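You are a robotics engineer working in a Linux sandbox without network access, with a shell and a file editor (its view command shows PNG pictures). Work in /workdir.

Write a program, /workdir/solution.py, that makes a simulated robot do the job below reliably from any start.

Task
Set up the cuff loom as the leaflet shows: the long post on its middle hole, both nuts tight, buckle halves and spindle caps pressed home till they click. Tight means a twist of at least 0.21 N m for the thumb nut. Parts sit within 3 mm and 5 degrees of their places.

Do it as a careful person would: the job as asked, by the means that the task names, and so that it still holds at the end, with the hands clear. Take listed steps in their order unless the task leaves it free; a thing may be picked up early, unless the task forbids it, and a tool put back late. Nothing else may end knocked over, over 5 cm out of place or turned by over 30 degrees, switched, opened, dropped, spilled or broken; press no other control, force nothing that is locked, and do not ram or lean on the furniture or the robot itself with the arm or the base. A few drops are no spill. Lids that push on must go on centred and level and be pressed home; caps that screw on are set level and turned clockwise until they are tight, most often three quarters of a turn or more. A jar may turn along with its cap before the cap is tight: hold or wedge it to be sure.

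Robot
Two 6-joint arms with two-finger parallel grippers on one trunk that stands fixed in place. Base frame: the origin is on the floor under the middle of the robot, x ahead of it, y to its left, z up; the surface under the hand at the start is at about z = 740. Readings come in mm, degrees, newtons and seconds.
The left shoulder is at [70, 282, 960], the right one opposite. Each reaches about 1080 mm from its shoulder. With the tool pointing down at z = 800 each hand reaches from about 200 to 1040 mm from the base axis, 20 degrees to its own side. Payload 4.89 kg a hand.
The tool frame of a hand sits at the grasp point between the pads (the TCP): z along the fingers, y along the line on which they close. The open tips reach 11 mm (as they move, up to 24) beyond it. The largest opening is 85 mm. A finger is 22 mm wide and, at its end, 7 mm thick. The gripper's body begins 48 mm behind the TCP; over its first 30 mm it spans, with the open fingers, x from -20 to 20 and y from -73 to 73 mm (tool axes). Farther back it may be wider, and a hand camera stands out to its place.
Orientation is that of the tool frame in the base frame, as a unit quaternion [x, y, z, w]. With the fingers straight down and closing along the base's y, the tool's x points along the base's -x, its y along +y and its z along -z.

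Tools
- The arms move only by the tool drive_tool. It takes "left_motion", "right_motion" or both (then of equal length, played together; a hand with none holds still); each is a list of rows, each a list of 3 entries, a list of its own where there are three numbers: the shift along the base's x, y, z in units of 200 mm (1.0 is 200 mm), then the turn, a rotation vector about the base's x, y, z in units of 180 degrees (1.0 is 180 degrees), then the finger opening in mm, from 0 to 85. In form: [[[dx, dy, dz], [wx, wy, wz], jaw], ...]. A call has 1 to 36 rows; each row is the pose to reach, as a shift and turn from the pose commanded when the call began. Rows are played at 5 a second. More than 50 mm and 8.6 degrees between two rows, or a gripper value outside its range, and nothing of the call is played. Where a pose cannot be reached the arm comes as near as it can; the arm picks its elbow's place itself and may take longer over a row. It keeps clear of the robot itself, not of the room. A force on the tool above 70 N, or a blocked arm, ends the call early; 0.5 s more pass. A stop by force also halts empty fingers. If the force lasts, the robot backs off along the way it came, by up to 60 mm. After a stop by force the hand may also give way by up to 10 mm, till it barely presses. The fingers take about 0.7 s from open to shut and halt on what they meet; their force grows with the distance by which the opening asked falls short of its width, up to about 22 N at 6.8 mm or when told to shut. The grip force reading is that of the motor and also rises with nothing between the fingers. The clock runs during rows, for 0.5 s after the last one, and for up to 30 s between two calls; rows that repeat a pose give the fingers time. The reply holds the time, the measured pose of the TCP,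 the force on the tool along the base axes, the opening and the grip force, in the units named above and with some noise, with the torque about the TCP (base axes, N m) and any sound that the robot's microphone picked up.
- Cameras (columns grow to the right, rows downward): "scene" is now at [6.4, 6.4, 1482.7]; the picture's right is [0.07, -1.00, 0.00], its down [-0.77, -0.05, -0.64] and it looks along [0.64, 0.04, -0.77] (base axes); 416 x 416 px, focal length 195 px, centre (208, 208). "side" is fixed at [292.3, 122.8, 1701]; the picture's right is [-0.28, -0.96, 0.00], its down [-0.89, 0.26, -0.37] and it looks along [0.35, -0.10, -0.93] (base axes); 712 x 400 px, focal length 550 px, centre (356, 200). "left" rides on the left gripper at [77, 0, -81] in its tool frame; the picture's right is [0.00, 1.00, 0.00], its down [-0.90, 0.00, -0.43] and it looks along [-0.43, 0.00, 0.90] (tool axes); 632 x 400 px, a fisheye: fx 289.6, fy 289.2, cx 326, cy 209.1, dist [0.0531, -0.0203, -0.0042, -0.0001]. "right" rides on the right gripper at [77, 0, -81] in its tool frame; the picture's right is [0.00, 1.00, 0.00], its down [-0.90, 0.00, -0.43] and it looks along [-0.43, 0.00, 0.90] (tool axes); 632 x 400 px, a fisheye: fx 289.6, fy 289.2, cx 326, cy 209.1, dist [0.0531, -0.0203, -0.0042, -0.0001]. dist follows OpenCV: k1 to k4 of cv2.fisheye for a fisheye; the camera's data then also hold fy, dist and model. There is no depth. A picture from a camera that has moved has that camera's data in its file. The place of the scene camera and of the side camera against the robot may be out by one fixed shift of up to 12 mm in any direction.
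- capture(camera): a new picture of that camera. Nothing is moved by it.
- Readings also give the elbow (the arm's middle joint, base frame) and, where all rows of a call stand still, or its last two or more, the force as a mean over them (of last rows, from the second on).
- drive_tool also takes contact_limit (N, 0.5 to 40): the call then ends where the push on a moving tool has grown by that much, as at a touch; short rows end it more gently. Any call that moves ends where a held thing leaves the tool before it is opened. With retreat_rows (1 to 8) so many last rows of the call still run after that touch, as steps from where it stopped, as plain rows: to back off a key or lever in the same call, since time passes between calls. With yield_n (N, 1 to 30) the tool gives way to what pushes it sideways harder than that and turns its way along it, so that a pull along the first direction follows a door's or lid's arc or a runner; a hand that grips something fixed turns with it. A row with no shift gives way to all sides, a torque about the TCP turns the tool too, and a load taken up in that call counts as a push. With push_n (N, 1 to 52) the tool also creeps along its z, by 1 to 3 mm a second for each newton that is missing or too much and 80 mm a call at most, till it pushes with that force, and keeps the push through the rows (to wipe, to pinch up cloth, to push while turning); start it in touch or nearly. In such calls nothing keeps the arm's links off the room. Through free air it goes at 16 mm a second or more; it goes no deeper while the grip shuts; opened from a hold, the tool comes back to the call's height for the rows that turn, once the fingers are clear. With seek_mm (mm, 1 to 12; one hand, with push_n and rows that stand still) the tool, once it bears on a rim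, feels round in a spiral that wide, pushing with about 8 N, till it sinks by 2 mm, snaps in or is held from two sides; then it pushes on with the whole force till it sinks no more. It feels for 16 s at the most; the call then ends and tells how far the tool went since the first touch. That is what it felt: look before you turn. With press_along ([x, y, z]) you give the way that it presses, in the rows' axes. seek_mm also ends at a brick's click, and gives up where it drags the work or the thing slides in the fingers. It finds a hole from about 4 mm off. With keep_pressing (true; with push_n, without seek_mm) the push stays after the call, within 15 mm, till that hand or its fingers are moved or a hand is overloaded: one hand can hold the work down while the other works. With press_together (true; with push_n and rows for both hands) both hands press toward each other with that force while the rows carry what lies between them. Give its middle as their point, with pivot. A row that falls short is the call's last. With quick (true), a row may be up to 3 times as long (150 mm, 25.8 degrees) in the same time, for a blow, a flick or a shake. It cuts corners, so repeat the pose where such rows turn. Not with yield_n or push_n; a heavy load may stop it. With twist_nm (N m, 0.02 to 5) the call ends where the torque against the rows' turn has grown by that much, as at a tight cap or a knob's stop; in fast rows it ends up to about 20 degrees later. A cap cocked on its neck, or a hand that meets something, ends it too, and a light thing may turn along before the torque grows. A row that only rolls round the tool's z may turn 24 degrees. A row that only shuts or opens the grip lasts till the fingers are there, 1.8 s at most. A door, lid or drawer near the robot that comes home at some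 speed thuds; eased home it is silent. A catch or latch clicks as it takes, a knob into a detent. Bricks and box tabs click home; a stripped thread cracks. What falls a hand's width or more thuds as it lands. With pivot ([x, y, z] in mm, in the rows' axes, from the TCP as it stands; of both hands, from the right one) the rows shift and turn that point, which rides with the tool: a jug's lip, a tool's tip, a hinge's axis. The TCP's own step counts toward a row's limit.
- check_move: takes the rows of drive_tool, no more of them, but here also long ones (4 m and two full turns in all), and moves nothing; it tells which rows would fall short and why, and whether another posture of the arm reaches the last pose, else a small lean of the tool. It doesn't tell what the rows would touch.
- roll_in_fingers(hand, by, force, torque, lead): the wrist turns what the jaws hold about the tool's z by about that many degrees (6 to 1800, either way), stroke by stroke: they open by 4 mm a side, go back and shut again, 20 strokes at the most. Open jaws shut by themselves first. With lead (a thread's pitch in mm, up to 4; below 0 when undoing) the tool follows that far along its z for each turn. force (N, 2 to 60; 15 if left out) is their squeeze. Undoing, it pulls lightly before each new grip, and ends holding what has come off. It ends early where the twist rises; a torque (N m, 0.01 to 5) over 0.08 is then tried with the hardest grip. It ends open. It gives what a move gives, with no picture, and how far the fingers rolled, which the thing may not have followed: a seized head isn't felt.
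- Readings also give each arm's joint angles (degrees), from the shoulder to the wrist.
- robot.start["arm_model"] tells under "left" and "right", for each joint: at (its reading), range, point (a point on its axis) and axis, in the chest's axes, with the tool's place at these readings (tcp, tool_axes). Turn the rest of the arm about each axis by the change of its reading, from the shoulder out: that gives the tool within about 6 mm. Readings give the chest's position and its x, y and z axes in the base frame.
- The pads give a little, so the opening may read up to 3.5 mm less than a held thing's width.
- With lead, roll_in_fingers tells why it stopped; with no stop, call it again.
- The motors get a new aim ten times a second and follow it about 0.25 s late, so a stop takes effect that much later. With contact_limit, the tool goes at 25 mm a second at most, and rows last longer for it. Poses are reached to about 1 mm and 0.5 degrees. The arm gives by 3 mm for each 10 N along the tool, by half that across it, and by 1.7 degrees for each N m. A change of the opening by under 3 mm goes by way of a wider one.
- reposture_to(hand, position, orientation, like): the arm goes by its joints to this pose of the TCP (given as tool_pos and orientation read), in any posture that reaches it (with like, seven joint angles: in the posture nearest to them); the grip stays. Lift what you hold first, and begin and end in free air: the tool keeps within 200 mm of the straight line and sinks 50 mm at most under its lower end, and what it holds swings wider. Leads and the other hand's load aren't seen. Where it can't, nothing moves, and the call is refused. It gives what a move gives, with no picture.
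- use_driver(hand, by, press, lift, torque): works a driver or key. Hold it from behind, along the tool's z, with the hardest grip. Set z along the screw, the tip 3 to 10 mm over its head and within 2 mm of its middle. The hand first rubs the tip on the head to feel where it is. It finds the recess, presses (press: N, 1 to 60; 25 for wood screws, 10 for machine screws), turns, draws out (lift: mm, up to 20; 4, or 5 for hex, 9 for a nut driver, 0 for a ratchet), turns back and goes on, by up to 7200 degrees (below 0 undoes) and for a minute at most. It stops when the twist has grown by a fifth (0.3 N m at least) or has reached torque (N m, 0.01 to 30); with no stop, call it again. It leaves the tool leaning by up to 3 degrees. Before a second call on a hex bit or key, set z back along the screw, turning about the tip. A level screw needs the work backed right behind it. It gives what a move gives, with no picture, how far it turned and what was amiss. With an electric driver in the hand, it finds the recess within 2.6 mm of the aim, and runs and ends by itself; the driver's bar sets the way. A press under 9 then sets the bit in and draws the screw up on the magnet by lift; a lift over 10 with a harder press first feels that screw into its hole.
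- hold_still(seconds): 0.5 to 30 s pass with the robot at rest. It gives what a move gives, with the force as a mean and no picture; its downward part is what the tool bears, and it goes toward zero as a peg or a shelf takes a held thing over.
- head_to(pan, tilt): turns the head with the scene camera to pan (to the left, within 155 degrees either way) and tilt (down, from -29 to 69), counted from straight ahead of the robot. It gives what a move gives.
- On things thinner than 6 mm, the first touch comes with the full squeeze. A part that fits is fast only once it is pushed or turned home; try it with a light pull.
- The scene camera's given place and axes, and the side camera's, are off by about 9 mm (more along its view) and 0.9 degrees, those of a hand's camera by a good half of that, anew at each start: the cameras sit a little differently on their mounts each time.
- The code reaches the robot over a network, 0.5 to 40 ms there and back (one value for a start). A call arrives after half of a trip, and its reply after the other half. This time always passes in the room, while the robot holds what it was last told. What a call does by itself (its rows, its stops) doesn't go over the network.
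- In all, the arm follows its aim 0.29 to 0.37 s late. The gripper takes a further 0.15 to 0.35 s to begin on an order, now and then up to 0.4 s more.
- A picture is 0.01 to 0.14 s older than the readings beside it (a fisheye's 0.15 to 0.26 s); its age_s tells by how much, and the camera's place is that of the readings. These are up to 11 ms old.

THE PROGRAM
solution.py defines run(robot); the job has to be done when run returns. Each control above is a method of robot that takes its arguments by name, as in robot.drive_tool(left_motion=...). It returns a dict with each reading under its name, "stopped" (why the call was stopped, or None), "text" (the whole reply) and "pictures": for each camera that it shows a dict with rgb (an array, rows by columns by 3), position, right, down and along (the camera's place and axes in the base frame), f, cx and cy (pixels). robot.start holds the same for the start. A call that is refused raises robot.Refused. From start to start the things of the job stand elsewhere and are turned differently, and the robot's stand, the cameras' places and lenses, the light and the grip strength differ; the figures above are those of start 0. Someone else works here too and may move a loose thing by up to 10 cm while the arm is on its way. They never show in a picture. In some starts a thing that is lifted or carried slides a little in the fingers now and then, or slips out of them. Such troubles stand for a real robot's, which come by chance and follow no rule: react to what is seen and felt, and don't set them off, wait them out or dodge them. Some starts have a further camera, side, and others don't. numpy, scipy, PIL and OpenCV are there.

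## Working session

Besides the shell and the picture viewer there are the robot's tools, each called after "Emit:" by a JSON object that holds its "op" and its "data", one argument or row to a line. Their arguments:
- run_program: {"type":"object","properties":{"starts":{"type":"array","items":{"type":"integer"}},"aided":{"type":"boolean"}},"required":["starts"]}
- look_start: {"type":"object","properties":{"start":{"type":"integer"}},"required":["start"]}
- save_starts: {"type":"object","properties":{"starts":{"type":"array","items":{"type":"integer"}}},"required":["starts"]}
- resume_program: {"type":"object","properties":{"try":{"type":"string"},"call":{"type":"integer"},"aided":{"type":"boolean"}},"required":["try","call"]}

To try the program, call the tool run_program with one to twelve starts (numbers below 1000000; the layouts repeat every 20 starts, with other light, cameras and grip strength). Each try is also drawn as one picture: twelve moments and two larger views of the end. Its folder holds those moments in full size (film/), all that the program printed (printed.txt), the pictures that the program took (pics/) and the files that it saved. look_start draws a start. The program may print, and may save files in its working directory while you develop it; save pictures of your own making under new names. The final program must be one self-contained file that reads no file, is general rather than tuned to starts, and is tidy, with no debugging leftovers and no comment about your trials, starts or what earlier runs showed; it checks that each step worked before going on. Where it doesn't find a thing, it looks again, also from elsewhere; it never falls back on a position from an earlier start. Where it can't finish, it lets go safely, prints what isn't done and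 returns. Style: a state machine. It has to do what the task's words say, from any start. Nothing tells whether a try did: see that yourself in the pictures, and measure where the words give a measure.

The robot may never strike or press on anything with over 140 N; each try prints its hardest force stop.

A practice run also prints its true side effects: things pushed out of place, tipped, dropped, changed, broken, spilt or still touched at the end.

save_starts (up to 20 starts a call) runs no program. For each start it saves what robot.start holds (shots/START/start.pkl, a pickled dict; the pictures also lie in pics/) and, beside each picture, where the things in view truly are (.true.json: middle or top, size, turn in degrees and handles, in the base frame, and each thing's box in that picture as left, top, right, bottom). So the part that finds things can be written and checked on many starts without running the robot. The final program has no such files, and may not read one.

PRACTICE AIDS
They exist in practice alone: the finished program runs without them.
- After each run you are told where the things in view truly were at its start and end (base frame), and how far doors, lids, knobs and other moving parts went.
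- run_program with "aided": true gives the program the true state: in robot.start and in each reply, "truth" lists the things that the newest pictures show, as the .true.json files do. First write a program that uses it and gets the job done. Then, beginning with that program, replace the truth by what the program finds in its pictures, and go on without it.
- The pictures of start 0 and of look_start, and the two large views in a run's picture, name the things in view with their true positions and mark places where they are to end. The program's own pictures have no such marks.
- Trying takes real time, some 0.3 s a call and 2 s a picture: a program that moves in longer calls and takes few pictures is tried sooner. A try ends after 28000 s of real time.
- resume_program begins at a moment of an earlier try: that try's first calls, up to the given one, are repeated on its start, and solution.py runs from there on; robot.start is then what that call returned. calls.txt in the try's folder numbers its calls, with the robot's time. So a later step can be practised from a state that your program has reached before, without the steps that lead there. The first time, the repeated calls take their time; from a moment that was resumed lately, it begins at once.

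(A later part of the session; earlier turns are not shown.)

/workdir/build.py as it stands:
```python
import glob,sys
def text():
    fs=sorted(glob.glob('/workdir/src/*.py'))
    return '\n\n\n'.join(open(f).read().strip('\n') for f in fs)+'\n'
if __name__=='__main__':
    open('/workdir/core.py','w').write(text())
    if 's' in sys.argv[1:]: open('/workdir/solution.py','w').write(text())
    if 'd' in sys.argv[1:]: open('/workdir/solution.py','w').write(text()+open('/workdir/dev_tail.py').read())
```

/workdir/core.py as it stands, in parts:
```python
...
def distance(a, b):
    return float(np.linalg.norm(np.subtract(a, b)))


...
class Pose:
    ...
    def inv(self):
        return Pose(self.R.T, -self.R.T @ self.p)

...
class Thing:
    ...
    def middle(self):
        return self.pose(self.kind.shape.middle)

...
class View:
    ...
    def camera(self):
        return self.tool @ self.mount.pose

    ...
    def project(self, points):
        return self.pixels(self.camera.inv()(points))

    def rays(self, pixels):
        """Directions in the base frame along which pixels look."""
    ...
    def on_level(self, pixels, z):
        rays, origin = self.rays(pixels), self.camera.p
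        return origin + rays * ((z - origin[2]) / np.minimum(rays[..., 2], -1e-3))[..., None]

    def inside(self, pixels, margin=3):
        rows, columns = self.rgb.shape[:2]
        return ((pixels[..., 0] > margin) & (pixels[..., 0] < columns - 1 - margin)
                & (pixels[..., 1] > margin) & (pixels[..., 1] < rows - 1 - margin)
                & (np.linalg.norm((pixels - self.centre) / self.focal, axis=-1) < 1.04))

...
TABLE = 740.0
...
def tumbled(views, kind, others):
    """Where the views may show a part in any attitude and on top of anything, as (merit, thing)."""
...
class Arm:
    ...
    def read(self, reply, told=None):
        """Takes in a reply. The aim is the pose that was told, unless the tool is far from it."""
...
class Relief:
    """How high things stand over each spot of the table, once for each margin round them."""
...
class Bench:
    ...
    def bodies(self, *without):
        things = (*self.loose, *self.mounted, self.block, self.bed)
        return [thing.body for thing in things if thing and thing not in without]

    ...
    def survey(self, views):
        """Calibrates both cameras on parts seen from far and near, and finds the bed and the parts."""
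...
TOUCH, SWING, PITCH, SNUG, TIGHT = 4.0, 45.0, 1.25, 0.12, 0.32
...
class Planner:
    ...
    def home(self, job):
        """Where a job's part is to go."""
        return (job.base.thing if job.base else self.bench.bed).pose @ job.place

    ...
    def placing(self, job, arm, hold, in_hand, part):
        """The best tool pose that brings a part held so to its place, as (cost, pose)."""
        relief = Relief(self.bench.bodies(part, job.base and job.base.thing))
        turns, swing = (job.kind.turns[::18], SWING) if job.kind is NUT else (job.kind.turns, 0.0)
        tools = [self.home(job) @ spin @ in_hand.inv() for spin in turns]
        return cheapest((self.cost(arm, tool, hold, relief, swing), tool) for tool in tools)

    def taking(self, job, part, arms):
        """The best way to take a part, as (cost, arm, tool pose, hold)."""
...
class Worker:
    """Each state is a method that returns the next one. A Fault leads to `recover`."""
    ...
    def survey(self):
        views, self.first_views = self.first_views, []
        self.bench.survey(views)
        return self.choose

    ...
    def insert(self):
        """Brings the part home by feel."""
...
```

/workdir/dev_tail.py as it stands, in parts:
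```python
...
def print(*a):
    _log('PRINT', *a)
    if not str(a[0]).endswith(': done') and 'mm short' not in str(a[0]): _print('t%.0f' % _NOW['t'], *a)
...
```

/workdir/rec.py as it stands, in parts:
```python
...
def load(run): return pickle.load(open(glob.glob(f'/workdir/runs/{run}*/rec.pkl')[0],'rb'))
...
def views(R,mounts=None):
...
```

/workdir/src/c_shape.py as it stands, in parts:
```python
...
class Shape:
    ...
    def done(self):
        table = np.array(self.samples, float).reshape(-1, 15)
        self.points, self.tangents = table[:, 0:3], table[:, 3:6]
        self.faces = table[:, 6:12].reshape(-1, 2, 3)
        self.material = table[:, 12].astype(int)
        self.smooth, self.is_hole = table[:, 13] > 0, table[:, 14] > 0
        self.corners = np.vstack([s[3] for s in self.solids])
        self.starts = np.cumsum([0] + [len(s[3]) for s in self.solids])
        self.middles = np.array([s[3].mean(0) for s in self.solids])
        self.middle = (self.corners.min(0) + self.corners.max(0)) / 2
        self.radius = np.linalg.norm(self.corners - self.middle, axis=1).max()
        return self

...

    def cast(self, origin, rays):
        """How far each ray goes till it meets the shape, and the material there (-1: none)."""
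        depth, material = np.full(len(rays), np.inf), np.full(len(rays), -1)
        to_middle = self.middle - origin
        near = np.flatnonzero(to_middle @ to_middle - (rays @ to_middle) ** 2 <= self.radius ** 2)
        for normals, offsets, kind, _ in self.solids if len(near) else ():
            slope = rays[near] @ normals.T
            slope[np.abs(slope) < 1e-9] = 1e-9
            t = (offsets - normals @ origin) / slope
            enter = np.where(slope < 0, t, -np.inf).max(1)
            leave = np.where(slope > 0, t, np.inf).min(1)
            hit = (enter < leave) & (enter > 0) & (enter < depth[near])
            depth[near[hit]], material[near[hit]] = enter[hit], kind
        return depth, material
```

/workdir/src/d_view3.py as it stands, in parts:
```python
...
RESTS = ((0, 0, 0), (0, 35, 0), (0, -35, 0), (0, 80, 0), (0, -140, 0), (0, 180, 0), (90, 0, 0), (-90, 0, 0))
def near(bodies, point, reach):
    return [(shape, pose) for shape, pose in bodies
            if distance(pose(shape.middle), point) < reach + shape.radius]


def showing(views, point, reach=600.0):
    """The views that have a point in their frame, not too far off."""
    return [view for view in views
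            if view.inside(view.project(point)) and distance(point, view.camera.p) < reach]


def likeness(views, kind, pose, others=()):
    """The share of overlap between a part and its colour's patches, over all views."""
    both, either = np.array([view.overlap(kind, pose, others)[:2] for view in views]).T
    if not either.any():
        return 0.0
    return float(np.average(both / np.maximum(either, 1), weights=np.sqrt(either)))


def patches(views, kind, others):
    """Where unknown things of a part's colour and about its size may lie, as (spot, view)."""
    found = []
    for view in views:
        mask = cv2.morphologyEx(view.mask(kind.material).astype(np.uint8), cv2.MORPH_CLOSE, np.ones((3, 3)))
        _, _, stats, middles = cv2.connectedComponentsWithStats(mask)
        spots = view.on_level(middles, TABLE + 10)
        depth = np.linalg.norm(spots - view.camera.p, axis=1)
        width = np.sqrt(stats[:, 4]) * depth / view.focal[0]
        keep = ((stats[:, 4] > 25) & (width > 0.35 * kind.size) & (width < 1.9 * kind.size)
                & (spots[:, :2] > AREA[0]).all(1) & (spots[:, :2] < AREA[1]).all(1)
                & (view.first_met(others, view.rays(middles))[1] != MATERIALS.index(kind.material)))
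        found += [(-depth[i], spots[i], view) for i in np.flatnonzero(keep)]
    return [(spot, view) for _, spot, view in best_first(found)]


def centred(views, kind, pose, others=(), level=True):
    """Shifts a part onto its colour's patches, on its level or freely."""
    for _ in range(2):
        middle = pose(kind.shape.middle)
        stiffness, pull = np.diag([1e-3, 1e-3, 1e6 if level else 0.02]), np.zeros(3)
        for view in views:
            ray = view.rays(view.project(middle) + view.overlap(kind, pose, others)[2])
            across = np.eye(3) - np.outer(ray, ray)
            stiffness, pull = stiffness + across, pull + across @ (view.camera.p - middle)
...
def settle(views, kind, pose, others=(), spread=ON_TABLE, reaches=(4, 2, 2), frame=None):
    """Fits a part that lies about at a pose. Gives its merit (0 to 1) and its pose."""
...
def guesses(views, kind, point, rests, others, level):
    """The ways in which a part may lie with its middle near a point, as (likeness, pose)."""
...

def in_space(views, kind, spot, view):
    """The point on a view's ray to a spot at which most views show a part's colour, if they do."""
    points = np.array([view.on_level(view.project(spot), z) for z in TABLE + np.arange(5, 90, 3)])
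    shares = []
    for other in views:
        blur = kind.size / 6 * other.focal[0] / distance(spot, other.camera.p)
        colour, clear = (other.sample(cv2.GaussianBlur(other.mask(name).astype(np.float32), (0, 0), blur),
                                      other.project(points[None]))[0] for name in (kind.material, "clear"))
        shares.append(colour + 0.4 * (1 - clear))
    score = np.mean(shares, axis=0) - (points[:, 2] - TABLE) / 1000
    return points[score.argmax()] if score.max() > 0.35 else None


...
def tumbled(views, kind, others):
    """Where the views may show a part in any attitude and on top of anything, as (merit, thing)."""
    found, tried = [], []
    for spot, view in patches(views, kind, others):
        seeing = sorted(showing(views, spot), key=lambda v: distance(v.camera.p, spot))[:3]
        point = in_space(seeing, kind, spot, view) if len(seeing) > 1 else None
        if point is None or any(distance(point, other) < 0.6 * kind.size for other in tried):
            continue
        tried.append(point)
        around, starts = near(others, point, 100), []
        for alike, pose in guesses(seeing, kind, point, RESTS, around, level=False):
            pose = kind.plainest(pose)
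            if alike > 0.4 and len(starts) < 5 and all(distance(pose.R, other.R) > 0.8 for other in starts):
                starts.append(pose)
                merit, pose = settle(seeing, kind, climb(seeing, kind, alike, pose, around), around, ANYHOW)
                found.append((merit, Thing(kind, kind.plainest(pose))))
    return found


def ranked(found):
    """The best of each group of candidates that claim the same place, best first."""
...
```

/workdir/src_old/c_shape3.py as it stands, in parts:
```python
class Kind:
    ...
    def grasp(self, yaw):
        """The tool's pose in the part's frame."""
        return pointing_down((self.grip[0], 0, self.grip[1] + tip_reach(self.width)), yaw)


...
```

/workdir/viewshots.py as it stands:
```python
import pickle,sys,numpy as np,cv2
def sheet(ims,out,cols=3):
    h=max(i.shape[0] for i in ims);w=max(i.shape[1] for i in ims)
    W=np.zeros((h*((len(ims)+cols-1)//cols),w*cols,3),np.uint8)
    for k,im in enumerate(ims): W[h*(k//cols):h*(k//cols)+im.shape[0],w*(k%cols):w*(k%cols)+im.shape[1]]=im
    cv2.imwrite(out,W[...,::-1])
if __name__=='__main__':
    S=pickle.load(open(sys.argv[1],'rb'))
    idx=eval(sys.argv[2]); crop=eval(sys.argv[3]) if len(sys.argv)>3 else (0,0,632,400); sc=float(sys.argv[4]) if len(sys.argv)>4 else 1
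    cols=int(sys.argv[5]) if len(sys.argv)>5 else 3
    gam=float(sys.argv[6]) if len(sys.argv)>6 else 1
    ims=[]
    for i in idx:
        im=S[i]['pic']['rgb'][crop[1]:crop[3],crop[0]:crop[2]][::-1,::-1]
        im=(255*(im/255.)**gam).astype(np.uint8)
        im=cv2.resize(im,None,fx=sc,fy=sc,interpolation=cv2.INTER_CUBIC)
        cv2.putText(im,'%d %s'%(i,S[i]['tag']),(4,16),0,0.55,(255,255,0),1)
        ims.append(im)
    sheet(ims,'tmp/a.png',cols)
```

```bash
cd /workdir; cat > t7.py <<'EOF'
from rec import *
import sys,time,core
class FR:
    Refused=KeyError
    def __init__(s,R): s.start=R[0][2]
def offline(run,verbose=True):
    R=load(run);w=Worker(FR(R));M={a.side:a.mount for a in w.arms};V,_=views(R,M)
    b=w.bench;it=iter([[V[5],V[6],V[7]],[V[8],V[9],V[10]]])
    b.overview=lambda *a:[V[k] for k in(1,2,3,4)];b.circle=lambda *a:next(it)
    t0=time.time();b.survey([V['left'],V['right']])
    if verbose: print('survey %.1fs'%(time.time()-t0),[a.mount.values for a in w.arms],[t.kind.name[:8] for t in b.loose])
    return w,V,R
if __name__=='__main__':
    ims=[]
    for run in sys.argv[1:]:
        try: w,V,R=offline(run)
        except Fault as e: print(run,e);continue
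        b=w.bench
        h=Relief(b.bodies()).heights[...,0]-TABLE;c=b.clutter.heights[...,0]-TABLE
        im=np.dstack([c*4,np.clip(h*3+60*(h>0),0,255),h*0]).astype(np.uint8);ims.append(np.ascontiguousarray(im.transpose(1,0,2)[::-1,::-1]))
        for job in w.jobs:
            t0=time.time();parts=[t for t in b.loose if t.kind is job.kind]
            c,arm,tool,hold,part=min([(*w.planner.taking(job,p,w.arms),p) for p in parts],key=lambda x:x[0])
            pc,pt=w.planner.placing(job,arm,hold,hold.grasp.inv(),part)
            print('  ',job.name,'%.1f'%c,arm.side,tool.p,'%.0f'%tool.yaw,'place %.1f %.0f'%(pc,pt.yaw),'%.1fs'%(time.time()-t0))
            b.loose.remove(part);part.pose=w.planner.home(job);job.thing=part;b.mounted.append(part)
    cv2.imwrite('tmp/a.png',np.hstack(ims)[...,::-1])
EOF
python3 t7.py 017_start41 017_start42 & python3 - <<'EOF'
import sys;sys.path.insert(0,'/workdir')
import os;os.chdir('/workdir')
from t7 import *
for r in('017_start40','017_start43'):
    try: offline(r)
    except Fault as e: print(r,e)
EOF
wait
```

```text
017_start40 the close pictures don't show the parts where the overview did
survey 81.8s [array([-1.53,  2.75, -3.03,  0.32,  0.2 ,  0.29]), array([-1.37,  1.15,  8.93, -0.5 ,  0.37,  0.11])] ['long pos', 'short po', 'orange b', 'green bo', 'buckle s', 'buckle t', 'thumb nu', 'thumb nu', 'spindle ', 'spindle ', 'spindle', 'spindle']
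survey 72.7s [array([-1.78, -0.65,  9.99, -0.21,  0.29,  0.24]), array([ 1.9 ,  0.09, 11.6 , -0.48,  0.15,  0.02])] ['long pos', 'short po', 'orange b', 'green bo', 'buckle t', 'buckle s', 'thumb nu', 'thumb nu', 'spindle ', 'spindle ', 'spindle', 'spindle']
   short post 2.5 left [660.04 -52.78 781.98] 93 place 0.2 102 0.2s
   long post 2.2 left [700.09 299.32 781.98] -124 place 1.0 -78 0.2s
   nut of the short post 1.4 left [620.51 448.49 770.77] 180 place 1.2 102 0.4s
   nut of the long post 1.4 right [ 436.12 -224.01  770.77] -180 place 1.4 -78 0.3s
   buckle tongue 3.3 right [ 511.39 -194.67  765.37] -9 place 1.9 -78 0.2s
   buckle socket 1.6 left [426.78 389.53 765.37] 41 place 0.4 102 0.3s
   spindle of the orange bobbin 0.9 left [697.54 125.95 821.46] 180 place 0.2 -178 0.8s
   spindle of the green bobbin 1.2 left [697.45  73.9  821.46] 180 place 0.3 -178 0.5s
   orange bobbin 0.5 left [692.88 405.74 790.79] -175 place 0.2 -178 0.4s
   green bobbin 0.9 right [ 642.28 -191.44  790.79] -180 place 0.6 -178 0.4s
   cap of the orange bobbin 0.8 left [651.12  65.03 768.33] -178 place 0.2 -178 0.7s
   cap of the green bobbin 1.6 right [ 749.82 -112.09  768.33] 179 place 0.6 -178 0.4s
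survey 76.8s [array([ 0.06,  1.22, -8.56, -0.71,  0.79,  0.36]), array([-0.29, -0.49, -0.34,  0.22,  0.58,  0.32])] ['short po', 'long pos', 'orange b', 'green bo', 'buckle s', 'buckle t', 'thumb nu', 'thumb nu', 'spindle ', 'spindle ', 'spindle', 'spindle']
   short post 4.5 right [ 744.18 -235.82  781.98] 77 place 1.3 83 0.2s
   long post 5.5 right [736.72 151.99 781.98] -88 place 0.3 -97 0.2s
   nut of the short post 3.7 left [816.18  32.98 770.77] -179 place 1.6 83 0.6s
   nut of the long post 3.8 right [837.8  -23.39 770.77] -168 place 1.3 -97 0.3s
   buckle tongue 4.8 right [ 745.22 -341.61  765.37] 160 place 1.1 83 0.2s
   buckle socket 4.7 right [606.15 173.84 765.37] -5 place 0.6 83 0.2s
   spindle of the orange bobbin 2.0 right [ 797.76 -126.24  821.46] 180 place 0.5 -177 0.6s
   spindle of the green bobbin 2.1 right [797.82 -74.29 821.46] 180 place 0.3 -177 0.4s
   orange bobbin 1.0 left [498.23 246.68 790.79] 180 place 1.0 -177 0.4s
   green bobbin 1.7 right [ 833.28 -281.18  790.79] -179 place 0.3 -177 0.3s
   cap of the orange bobbin 1.5 left [640.14 278.5  768.33] -141 place 1.0 -177 0.6s
   cap of the green bobbin 3.0 right [ 941.71 -326.59  768.33] -177 place 0.3 -177 0.3s
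```

View /workdir/tmp/a.png

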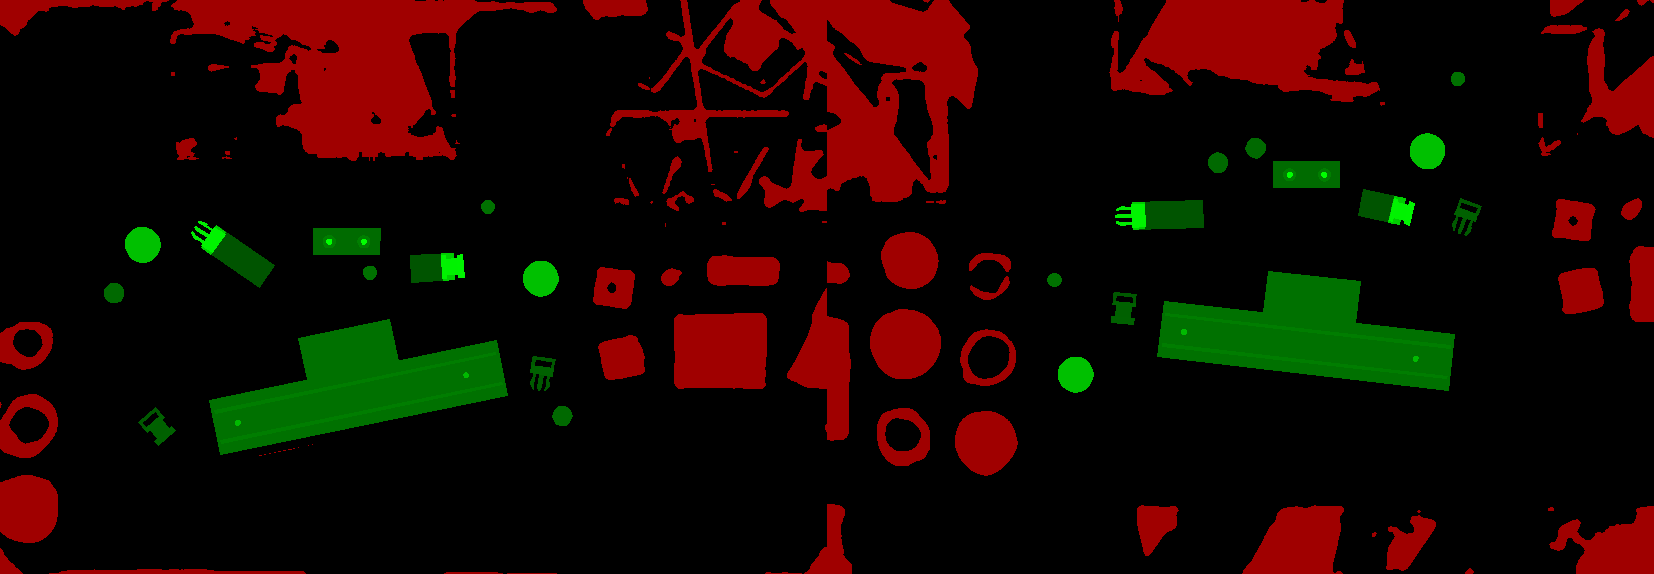

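```bash
cd /workdir; cat > t8.py <<'EOF'
from t7 import *
import cProfile,pstats
cProfile.run("offline('017_start42')",'tmp/prof');pstats.Stats('tmp/prof').sort_stats('cumtime').print_stats(28)
EOF
python3 t8.py | cut -c1-150 | grep -v '^$' | sed 's#/workdir/##'
```

```text
survey 76.0s [array([ 0.06,  1.22, -8.56, -0.71,  0.79,  0.36]), array([-0.29, -0.49, -0.34,  0.22,  0.58,  0.32])] ['short po', 'long pos', 'orange b
Mon Dec 21 21:20:25 2026    tmp/prof
         7982041 function calls (7981897 primitive calls) in 76.560 seconds
   Ordered by: cumulative time
   List reduced from 412 to 28 due to restriction <28>
   ncalls  tottime  percall  cumtime  percall filename:lineno(function)
        1    0.000    0.000   76.560   76.560 {built-in method builtins.exec}
        1    0.006    0.006   76.560   76.560 <string>:1(<module>)
        1    0.000    0.000   76.554   76.554 t7.py:6(offline)
        1    0.000    0.000   75.976   75.976 core.py:1162(survey)
       11    0.019    0.002   59.407    5.401 core.py:802(standing)
        2    0.000    0.000   54.626   27.313 core.py:1151(pick_out)
      440    0.082    0.000   47.790    0.109 core.py:717(fit)
      438    0.008    0.000   47.530    0.109 core.py:782(settle)
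     3592    2.366    0.001   46.168    0.013 core.py:628(__init__)
    28674   17.331    0.001   29.380    0.001 core.py:221(cast)
    25082    0.296    0.000   24.790    0.001 core.py:546(cast)
   607107   13.987    0.000   13.987    0.000 {method 'reduce' of 'numpy.ufunc' objects}
    10774    1.678    0.000   12.967    0.001 core.py:593(overlap)
     2870    0.283    0.000   10.943    0.004 core.py:769(centred)
      344    0.079    0.000   10.533    0.031 core.py:791(guesses)
        1    0.003    0.003    7.617    7.617 core.py:1191(find_bed)
        1    0.002    0.002    7.614    7.614 core.py:913(bed_in)
        2    0.011    0.005    7.221    3.610 core.py:925(calibrate)
    49210    0.259    0.000    6.598    0.000 core.py:518(project)
   175940    0.260    0.000    5.812    0.000 {method 'max' of 'numpy.ndarray' objects}
     3592    1.594    0.000    5.589    0.002 core.py:659(search)
   172465    0.227    0.000    5.514    0.000 {method 'min' of 'numpy.ndarray' objects}
        1    0.000    0.000    5.269    5.269 core.py:1206(find_block)
    65407    3.735    0.000    5.167    0.000 core.py:511(pixels)
     1324    1.004    0.001    4.700    0.004 core.py:688(solve)
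     3093    0.120    0.000    4.690    0.002 core.py:745(likeness)
```

```bash
cd /workdir; python3 - <<'EOF'
p='/workdir/src/c_shape.py';s=open(p).read()
a=s.index('    def cast(')
s=s[:a]+'''    def cast(self, origin, rays):
        """How far each ray goes till it meets the shape, and the material there (-1: none)."""
        depth, material = np.full(len(rays), np.inf), np.full(len(rays), -1)
        toward = self.middles - origin
        close = (toward ** 2).sum(1)[:, None] - (toward @ rays.T) ** 2 <= self.radii[:, None] ** 2
        for i in np.flatnonzero(close.any(1)):
            (normals, offsets, own, _), index = self.solids[i], np.flatnonzero(close[i])
            slope = normals @ rays[index].T + 1e-12
            t = (offsets - normals @ origin)[:, None] / slope
            enter, leave = np.where(slope < 0, t, -np.inf).max(0), np.where(slope > 0, t, np.inf).min(0)
            hit = (enter < leave) & (enter > 0) & (enter < depth[index])
            depth[index[hit]], material[index[hit]] = enter[hit], own
        return depth, material
'''
s=s.replace('''        self.middle = (self''','''        self.radii = np.array([np.linalg.norm(s[3] - s[3].mean(0), axis=1).max() for s in self.solids])
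        self.middle = (self''')
open(p,'w').write(s)
p='/workdir/src/d_view3.py';s=open(p).read()
s=s.replace('''def showing(views, point, reach=600.0):
    """The views that have a point in their frame, not too far off."""
    return [view for view in views
            if view.inside(view.project(point)) and distance(point, view.camera.p) < reach]
''','''def showing(views, point, reach=600.0):
    """The views that have a point in their frame, not too far off, the nearest first."""
    views = sorted(views, key=lambda view: distance(point, view.camera.p))
    return [view for view in views if view.inside(view.project(point)) and distance(point, view.camera.p) < reach]
''')
s=s.replace("seeing = sorted(showing(views, spot), key=lambda v: distance(v.camera.p, spot))[:3]","seeing = showing(views, spot)[:3]")
a=s.index('    found = []\n    for (spot, view), kind in product');b=s.index('def in_space')
s=s[:a]+'''    found = []
    for spot, view in patches(views, kinds[0], others):
        claims = [merit for merit, thing in found if distance(thing.middle, spot) < thing.kind.size]
        if max(claims, default=0) > 0.8 or len(claims) > 8 * len(kinds):
            continue
        around, seeing = near(others, spot, 150), showing(views, spot)[:6] or [view]
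        for kind in kinds:
            point = view.on_level(view.project(spot), TABLE + kind.shape.middle[2])
            for alike, pose in guesses([view], kind, point, RESTS[:1], around, level=True)[:3]:
                if alike < 0.45:
                    break
                merit, pose = settle([view], kind, pose, around)
                if not calibrated:
                    merit = (merit + np.mean([likeness([other], kind, centred([other], kind, pose)) or 0.5
                                              for other in seeing])) / 2
                elif merit > 0.45 and len(seeing) > 1:
                    merit, pose = settle(seeing, kind, centred(seeing, kind, pose, around), around)
                found.append((merit, Thing(kind, pose)))
    return ranked(found)


'''+s[b:]
open(p,'w').write(s)
EOF
python3 build.py d; python3 t8.py | cut -c1-150 | grep -v '^$' | sed 's#/workdir/##' | head -18; python3 t7.py 017_start41 017_start43 | grep survey
```

```text
survey 31.5s [array([ 0.06,  1.22, -8.56, -0.71,  0.79,  0.36]), array([-0.29, -0.49, -0.34,  0.22,  0.58,  0.32])] ['short po', 'long pos', 'orange b
Mon Dec 21 21:21:13 2026    tmp/prof
         5157869 function calls (5157725 primitive calls) in 31.853 seconds
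   Ordered by: cumulative time
   List reduced from 412 to 28 due to restriction <28>
   ncalls  tottime  percall  cumtime  percall filename:lineno(function)
        1    0.000    0.000   31.853   31.853 {built-in method builtins.exec}
        1    0.004    0.004   31.852   31.852 <string>:1(<module>)
        1    0.000    0.000   31.848   31.848 t7.py:6(offline)
        1    0.000    0.000   31.462   31.462 core.py:1162(survey)
       11    0.017    0.002   18.045    1.640 core.py:802(standing)
        2    0.000    0.000   12.286    6.143 core.py:1151(pick_out)
      292    0.034    0.000   12.169    0.042 core.py:717(fit)
     2035    0.968    0.000   12.121    0.006 core.py:628(__init__)
      290    0.004    0.000   11.577    0.040 core.py:782(settle)
        1    0.001    0.001    7.348    7.348 core.py:1191(find_bed)
        1    0.003    0.003    7.347    7.347 core.py:913(bed_in)
     6552    0.888    0.000    6.865    0.001 core.py:593(overlap)
survey 31.0s [array([-1.78, -0.65,  9.99, -0.21,  0.29,  0.24]), array([ 1.91,  0.08, 11.6 , -0.48,  0.15,  0.02])] ['long pos', 'short po', 'orange b', 'green bo', 'buckle t', 'buckle s', 'thumb nu', 'thumb nu', 'spindle ', 'spindle ', 'spindle', 'spindle']
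survey 26.9s [array([-1.53,  2.75, -3.03,  0.32,  0.2 ,  0.29]), array([-1.37,  1.14,  8.93, -0.5 ,  0.37,  0.11])] ['long pos', 'short po', 'orange b', 'green bo', 'buckle s', 'buckle t', 'thumb nu', 'thumb nu', 'spindle ', 'spindle ', 'spindle', 'spindle']
```

Emit:
{"op": "run_program", "data": {
  "starts": [44,45,46,47],
  "aided": true
}}

```text
start 44: the program ran to its end; ended at 262 s after 83 calls; force stops 0; side effects: none; picture: runs/018_start44/film.png
truly, at the start (base frame, mm): cuff loom bed middle [551.0, 104.0, 761.0], turned -90.0 degrees; short post middle [651.0, -50.0, 770.0], turned 99.0 degrees; long post middle [647.0, 301.0, 770.0], turned -88.0 degrees; bobbin spindle middle [698.0, 126.0, 781.0], turned 90.0 degrees; orange bobbin middle [410.0, 136.0, 762.0], turned -41.0 degrees; bobbin spindle middle [698.0, 74.0, 781.0], turned 90.0 degrees; green bobbin middle [756.0, -51.0, 762.0], turned 76.0 degrees; red buckle tongue middle [636.0, -198.0, 746.0], turned -8.0 degrees; red buckle socket middle [423.0, 350.0, 746.0], turned 156.0 degrees; thumb nut middle [756.0, 298.0, 747.0], turned -139.0 degrees; thumb nut middle [367.0, -83.0, 747.0], turned 28.0 degrees; spindle cap middle [699.0, 200.0, 749.0], turned -164.0 degrees; spindle cap middle [687.0, -143.0, 749.0], turned -128.0 degrees; guide plate middle [628.0, -300.0, 745.0], turned -98.0 degrees; pin block middle [523.0, -310.0, 752.0], turned -78.0 degrees; cuff loom leaflet middle [906.0, 12.0, 873.0], turned -90.0 degrees
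truly, at the end (base frame, mm): cuff loom bed middle [551.0, 104.0, 761.0], turned -90.0 degrees; short post middle [518.0, 262.0, 788.0], turned 89.0 degrees; long post middle [520.0, 55.0, 788.0], turned -86.0 degrees; bobbin spindle middle [698.0, 126.0, 781.0], turned 90.0 degrees; orange bobbin middle [410.0, 136.0, 762.0], turned -41.0 degrees; bobbin spindle middle [698.0, 74.0, 781.0], turned 90.0 degrees; green bobbin middle [756.0, -51.0, 762.0], turned 76.0 degrees; red buckle tongue middle [636.0, -198.0, 746.0], turned -8.0 degrees; red buckle socket middle [423.0, 350.0, 746.0], turned 156.0 degrees; thumb nut middle [756.0, 298.0, 747.0], turned -139.0 degrees; thumb nut middle [367.0, -83.0, 747.0], turned 28.0 degrees; spindle cap middle [699.0, 200.0, 749.0], turned -164.0 degrees; spindle cap middle [687.0, -143.0, 749.0], turned -128.0 degrees; frame pin middle [515.0, -592.0, 801.0], turned 90.0 degrees; frame pin middle [550.0, -611.0, 801.0], turned 90.0 degrees; purple sample bracelet middle [422.0, 577.0, 749.0], turned 132.0 degrees
t152 long post: the part slipped out of the fingers
t253 long post: the long post is nowhere to be seen
t262 not done: long post
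t262 not done: nut of the short post
t262 not done: nut of the long post
t262 not done: buckle tongue
t262 not done: buckle socket
t262 not done: spindle of the orange bobbin
t262 not done: spindle of the green bobbin
t262 not done: orange bobbin
t262 not done: green bobbin
t262 not done: cap of the orange bobbin
t262 not done: cap of the green bobbin
real 333 s, sim 262 s, calls 83, pics 29

start 45: the program ran to its end; ended at 825 s after 264 calls; force stops 0; side effects: none; picture: runs/018_start45/film.png
truly, at the start (base frame, mm): cuff loom bed middle [654.0, 100.0, 761.0], turned -90.0 degrees; short post middle [767.0, -63.0, 770.0], turned 78.0 degrees; long post middle [721.0, 333.0, 770.0], turned -87.0 degrees; bobbin spindle middle [798.0, 126.0, 781.0], turned 90.0 degrees; orange bobbin middle [829.0, 369.0, 762.0], turned 59.0 degrees; bobbin spindle middle [798.0, 74.0, 781.0], turned 90.0 degrees; green bobbin middle [499.0, 51.0, 762.0], turned -54.0 degrees; red buckle tongue middle [499.0, -85.0, 746.0], turned 15.0 degrees; red buckle socket middle [586.0, 365.0, 746.0], turned 171.0 degrees; thumb nut middle [804.0, 218.0, 747.0], turned -90.0 degrees; thumb nut middle [850.0, -116.0, 747.0], turned 60.0 degrees; spindle cap middle [488.0, 316.0, 749.0], turned -177.0 degrees; spindle cap middle [820.0, -177.0, 749.0], turned -170.0 degrees; pin block middle [623.0, -310.0, 752.0], turned -78.0 degrees; guide plate middle [728.0, -300.0, 745.0], turned -98.0 degrees; white sample bracelet middle [644.0, 573.0, 749.0], turned -58.0 degrees
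truly, at the end (base frame, mm): cuff loom bed middle [653.0, 100.0, 761.0], turned -90.0 degrees; short post middle [622.0, 258.0, 788.0], turned -87.0 degrees; long post middle [623.0, -32.0, 788.0], turned 86.0 degrees; bobbin spindle middle [697.0, 145.0, 782.0], turned 89.0 degrees; orange bobbin middle [697.0, 145.0, 784.0], turned 60.0 degrees; bobbin spindle middle [697.0, 55.0, 782.0], turned 104.0 degrees; green bobbin middle [697.0, 56.0, 784.0], turned -54.0 degrees; red buckle tongue middle [622.0, 217.0, 812.0], turned -1.0 degrees; red buckle socket middle [622.0, 32.0, 812.0], turned 145.0 degrees; thumb nut middle [622.0, 285.0, 773.0], turned 149.0 degrees; thumb nut middle [623.0, -65.0, 773.0], turned 130.0 degrees; spindle cap middle [697.0, 145.0, 818.0], turned -177.0 degrees; spindle cap middle [697.0, 55.0, 818.0], turned -169.0 degrees; pink tier middle [398.0, 580.0, 761.0], turned -103.0 degrees; purple sample bracelet middle [522.0, 577.0, 749.0], turned 132.0 degrees; frame pin middle [615.0, -592.0, 801.0], turned 90.0 degrees
real 900 s, sim 825 s, calls 264, pics 46

start 46: the program ran to its end; ended at 1372 s after 409 calls; force stops 0; side effects: none; picture: runs/018_start46/film.png
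truly, at the start (base frame, mm): cuff loom bed middle [604.0, 0.0, 761.0], turned -90.0 degrees; short post middle [680.0, -153.0, 770.0], turned 87.0 degrees; long post middle [668.0, 212.0, 770.0], turned -87.0 degrees; bobbin spindle middle [748.0, 26.0, 781.0], turned 90.0 degrees; orange bobbin middle [646.0, 345.0, 762.0], turned -83.0 degrees; bobbin spindle middle [748.0, -26.0, 781.0], turned 90.0 degrees; green bobbin middle [799.0, -177.0, 762.0], turned -102.0 degrees; red buckle tongue middle [549.0, -290.0, 746.0], turned 16.0 degrees; red buckle socket middle [496.0, 307.0, 746.0], turned 170.0 degrees; thumb nut middle [742.0, 195.0, 747.0], turned 124.0 degrees; thumb nut middle [679.0, -320.0, 747.0], turned -9.0 degrees; spindle cap middle [752.0, 133.0, 749.0], turned 132.0 degrees; spindle cap middle [720.0, 68.0, 749.0], turned -44.0 degrees; pin block middle [573.0, -410.0, 752.0], turned -78.0 degrees; guide plate middle [678.0, -400.0, 745.0], turned -98.0 degrees; white sample bracelet middle [594.0, 473.0, 749.0], turned -58.0 degrees
truly, at the end (base frame, mm): cuff loom bed middle [603.0, 0.0, 761.0], turned -90.0 degrees; short post middle [572.0, 158.0, 788.0], turned -90.0 degrees; long post middle [572.0, -131.0, 788.0], turned 86.0 degrees; bobbin spindle middle [647.0, 45.0, 782.0], turned 90.0 degrees; orange bobbin middle [647.0, 45.0, 784.0], turned -83.0 degrees; bobbin spindle middle [647.0, -45.0, 782.0], turned 89.0 degrees; green bobbin middle [646.0, -44.0, 784.0], turned -103.0 degrees; red buckle tongue middle [573.0, 117.0, 812.0], turned -177.0 degrees; red buckle socket middle [572.0, -67.0, 812.0], turned 153.0 degrees; thumb nut middle [572.0, 185.0, 773.0], turned 11.0 degrees; thumb nut middle [572.0, -165.0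, 773.0], turned 52.0 degrees; spindle cap middle [647.0, 45.0, 818.0], turned 132.0 degrees; spindle cap middle [720.0, 68.0, 749.0], turned -44.0 degrees; purple sample bracelet middle [472.0, 477.0, 749.0], turned 132.0 degrees; teal tier middle [493.0, 600.0, 761.0], turned -86.0 degrees; pink tier middle [348.0, 480.0, 761.0], turned -103.0 degrees
t799 cap of the green bobbin: the part isn't where it was
t848 cap of the green bobbin: the part isn't where it was
t895 cap of the green bobbin: the part isn't where it was
t944 cap of the green bobbin: the part isn't where it was
t1339 cap of the green bobbin: the spindle cap is nowhere to be seen
t1372 not done: cap of the green bobbin
real 1832 s, sim 1372 s, calls 409, pics 106

start 47: the program ran to its end; ended at 599 s after 202 calls; force stops 0; side effects: none; picture: runs/018_start47/film.png
truly, at the start (base frame, mm): cuff loom bed middle [584.0, -13.0, 761.0], turned -85.0 degrees; short post middle [750.0, -105.0, 770.0], turned 109.0 degrees; long post middle [739.0, 164.0, 770.0], turned -112.0 degrees; bobbin spindle middle [798.0, 26.0, 781.0], turned 90.0 degrees; orange bobbin middle [829.0, 162.0, 762.0], turned -93.0 degrees; bobbin spindle middle [798.0, -26.0, 781.0], turned 90.0 degrees; green bobbin middle [752.0, -320.0, 762.0], turned -112.0 degrees; red buckle tongue middle [540.0, -284.0, 746.0], turned 3.0 degrees; red buckle socket middle [721.0, 295.0, 746.0], turned -172.0 degrees; thumb nut middle [528.0, 268.0, 747.0], turned -1.0 degrees; thumb nut middle [751.0, -218.0, 747.0], turned -39.0 degrees; spindle cap middle [858.0, 39.0, 749.0], turned 130.0 degrees; spindle cap middle [839.0, -149.0, 749.0], turned -89.0 degrees; pin block middle [623.0, -410.0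, 752.0], turned -78.0 degrees; white sample bracelet middle [644.0, 473.0, 749.0], turned -58.0 degrees; guide plate middle [728.0, -400.0, 745.0], turned -98.0 degrees
truly, at the end (base frame, mm): cuff loom bed middle [582.0, -13.0, 761.0], turned -86.0 degrees; short post middle [539.0, 141.0, 788.0], turned -83.0 degrees; long post middle [562.0, -146.0, 788.0], turned -84.0 degrees; bobbin spindle middle [798.0, 26.0, 781.0], turned 90.0 degrees; orange bobbin middle [829.0, 162.0, 762.0], turned -93.0 degrees; bobbin spindle middle [798.0, -26.0, 781.0], turned 90.0 degrees; green bobbin middle [752.0, -320.0, 762.0], turned -112.0 degrees; red buckle tongue middle [540.0, -284.0, 746.0], turned 3.0 degrees; red buckle socket middle [721.0, 295.0, 746.0], turned -172.0 degrees; thumb nut middle [537.0, 169.0, 773.0], turned -113.0 degrees; thumb nut middle [564.0, -180.0, 781.0], turned 73.0 degrees; spindle cap middle [858.0, 39.0, 749.0], turned 130.0 degrees; spindle cap middle [839.0, -149.0, 749.0], turned -89.0 degrees; pink tier middle [398.0, 480.0, 761.0], turned -103.0 degrees; yellow sample bracelet middle [406.0, 603.0, 749.0], turned -128.0 degrees; purple sample bracelet middle [522.0, 477.0, 749.0], turned 132.0 degrees
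t370 nut of the long post: the fingers closed to 0 mm, not on the part
t447 nut of the long post: row 1 steps farther than a row can; nothing moved
t584 nut of the long post: the thumb nut is nowhere to be seen
t599 not done: nut of the long post
t599 not done: buckle tongue
t599 not done: buckle socket
t599 not done: spindle of the orange bobbin
t599 not done: spindle of the green bobbin
t599 not done: orange bobbin
t599 not done: green bobbin
t599 not done: cap of the orange bobbin
t599 not done: cap of the green bobbin
real 687 s, sim 599 s, calls 201, pics 51
```

View /workdir/runs/018_start45/film.png

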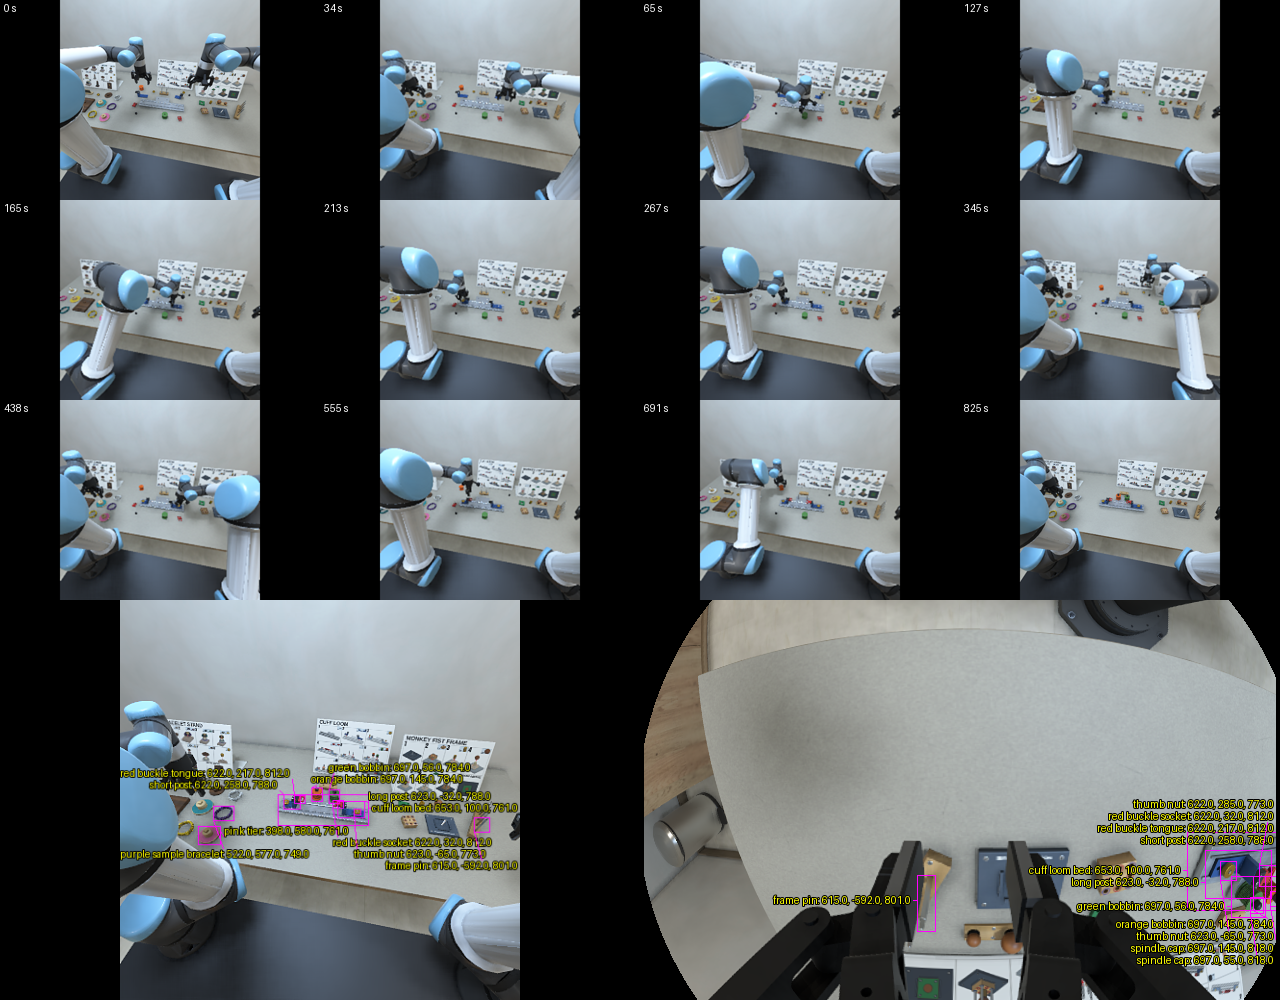

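```bash
cd /workdir
cat > lg.sh <<'EOF'
#!/bin/bash
# usage: lg.sh run from-pattern n  : compact log
awk -v p="$2" '$0~p{f=1} f' /workdir/runs/$1*/log.txt | sed -e 's/the force on the tool changed by as much as was asked.*/TOUCH/' -e 's/the torque grew.*/TWIST/' -e "s/'contact_limit'/cl/" -e 's/  */ /g' | awk '/^ land/{printf " %s",$0;next}{printf "\n%s",$0}' | cut -c1-${4:-230} | head -${3:-60}
EOF
chmod +x lg.sh; for s in 44 45 46 47; do echo == $s; grep -E 'PRINT' runs/018_start$s/log.txt | grep -v 'not done' | cut -c7- | tr '\n' ';'; echo; done; grep -h land runs/018_*/log.txt | python3 -c "
import sys,numpy as np
a=np.array([[float(x) for x in l.split('[')[1].strip(']\n ').split()] for l in sys.stdin]);print(len(a),a.mean(0),a.std(0),np.percentile(np.hypot(a[:,0],a[:,1]),[50,80,95]))"
```

```text
== 44
short post: done;long post: the part slipped out of the fingers;long post: the long post is nowhere to be seen;
== 45
short post: done;long post: done;nut of the short post: done;nut of the long post: done;buckle tongue: done;buckle socket: done;spindle of the orange bobbin: done;spindle of the green bobbin: done;orange bobbin: done;green bobbin: done;cap of the orange bobbin: done;cap of the green bobbin: done;
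== 46
short post: stopped 23.0 mm short of its place;short post: done;long post: stopped 23.1 mm short of its place;long post: done;nut of the short post: done;nut of the long post: done;buckle tongue: done;buckle socket: done;spindle of the orange bobbin: done;spindle of the green bobbin: done;orange bobbin: done;green bobbin: done;cap of the orange bobbin: stopped 10.3 mm short of its place;cap of the orange bobbin: stopped 10.3 mm short of its place;cap of the orange bobbin: stopped 10.4 mm short of its place;cap of the orange bobbin: done;cap of the green bobbin: the part isn't where it was;cap of the green bobbin: the part isn't where it was;cap of the green bobbin: the part isn't where it was;cap of the green bobbin: the part isn't where it was;cap of the green bobbin: the spindle cap is nowhere to be seen;
== 47
short post: stopped 19.2 mm short of its place;short post: stopped 23.7 mm short of its place;short post: stopped 23.8 mm short of its place;short post: stopped 23.5 mm short of its place;short post: stopped 23.1 mm short of its place;short post: done;long post: done;nut of the short post: done;nut of the long post: the fingers closed to 0 mm, not on the part;nut of the long post: row 1 steps farther than a row can; nothing moved;nut of the long post: the thumb nut is nowhere to be seen;
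688 [-0.01787791 -0.00725291 -0.01752907] [0.92142939 1.00735703 1.00611849] [0.71885089 1.50228263 2.81684231]
```

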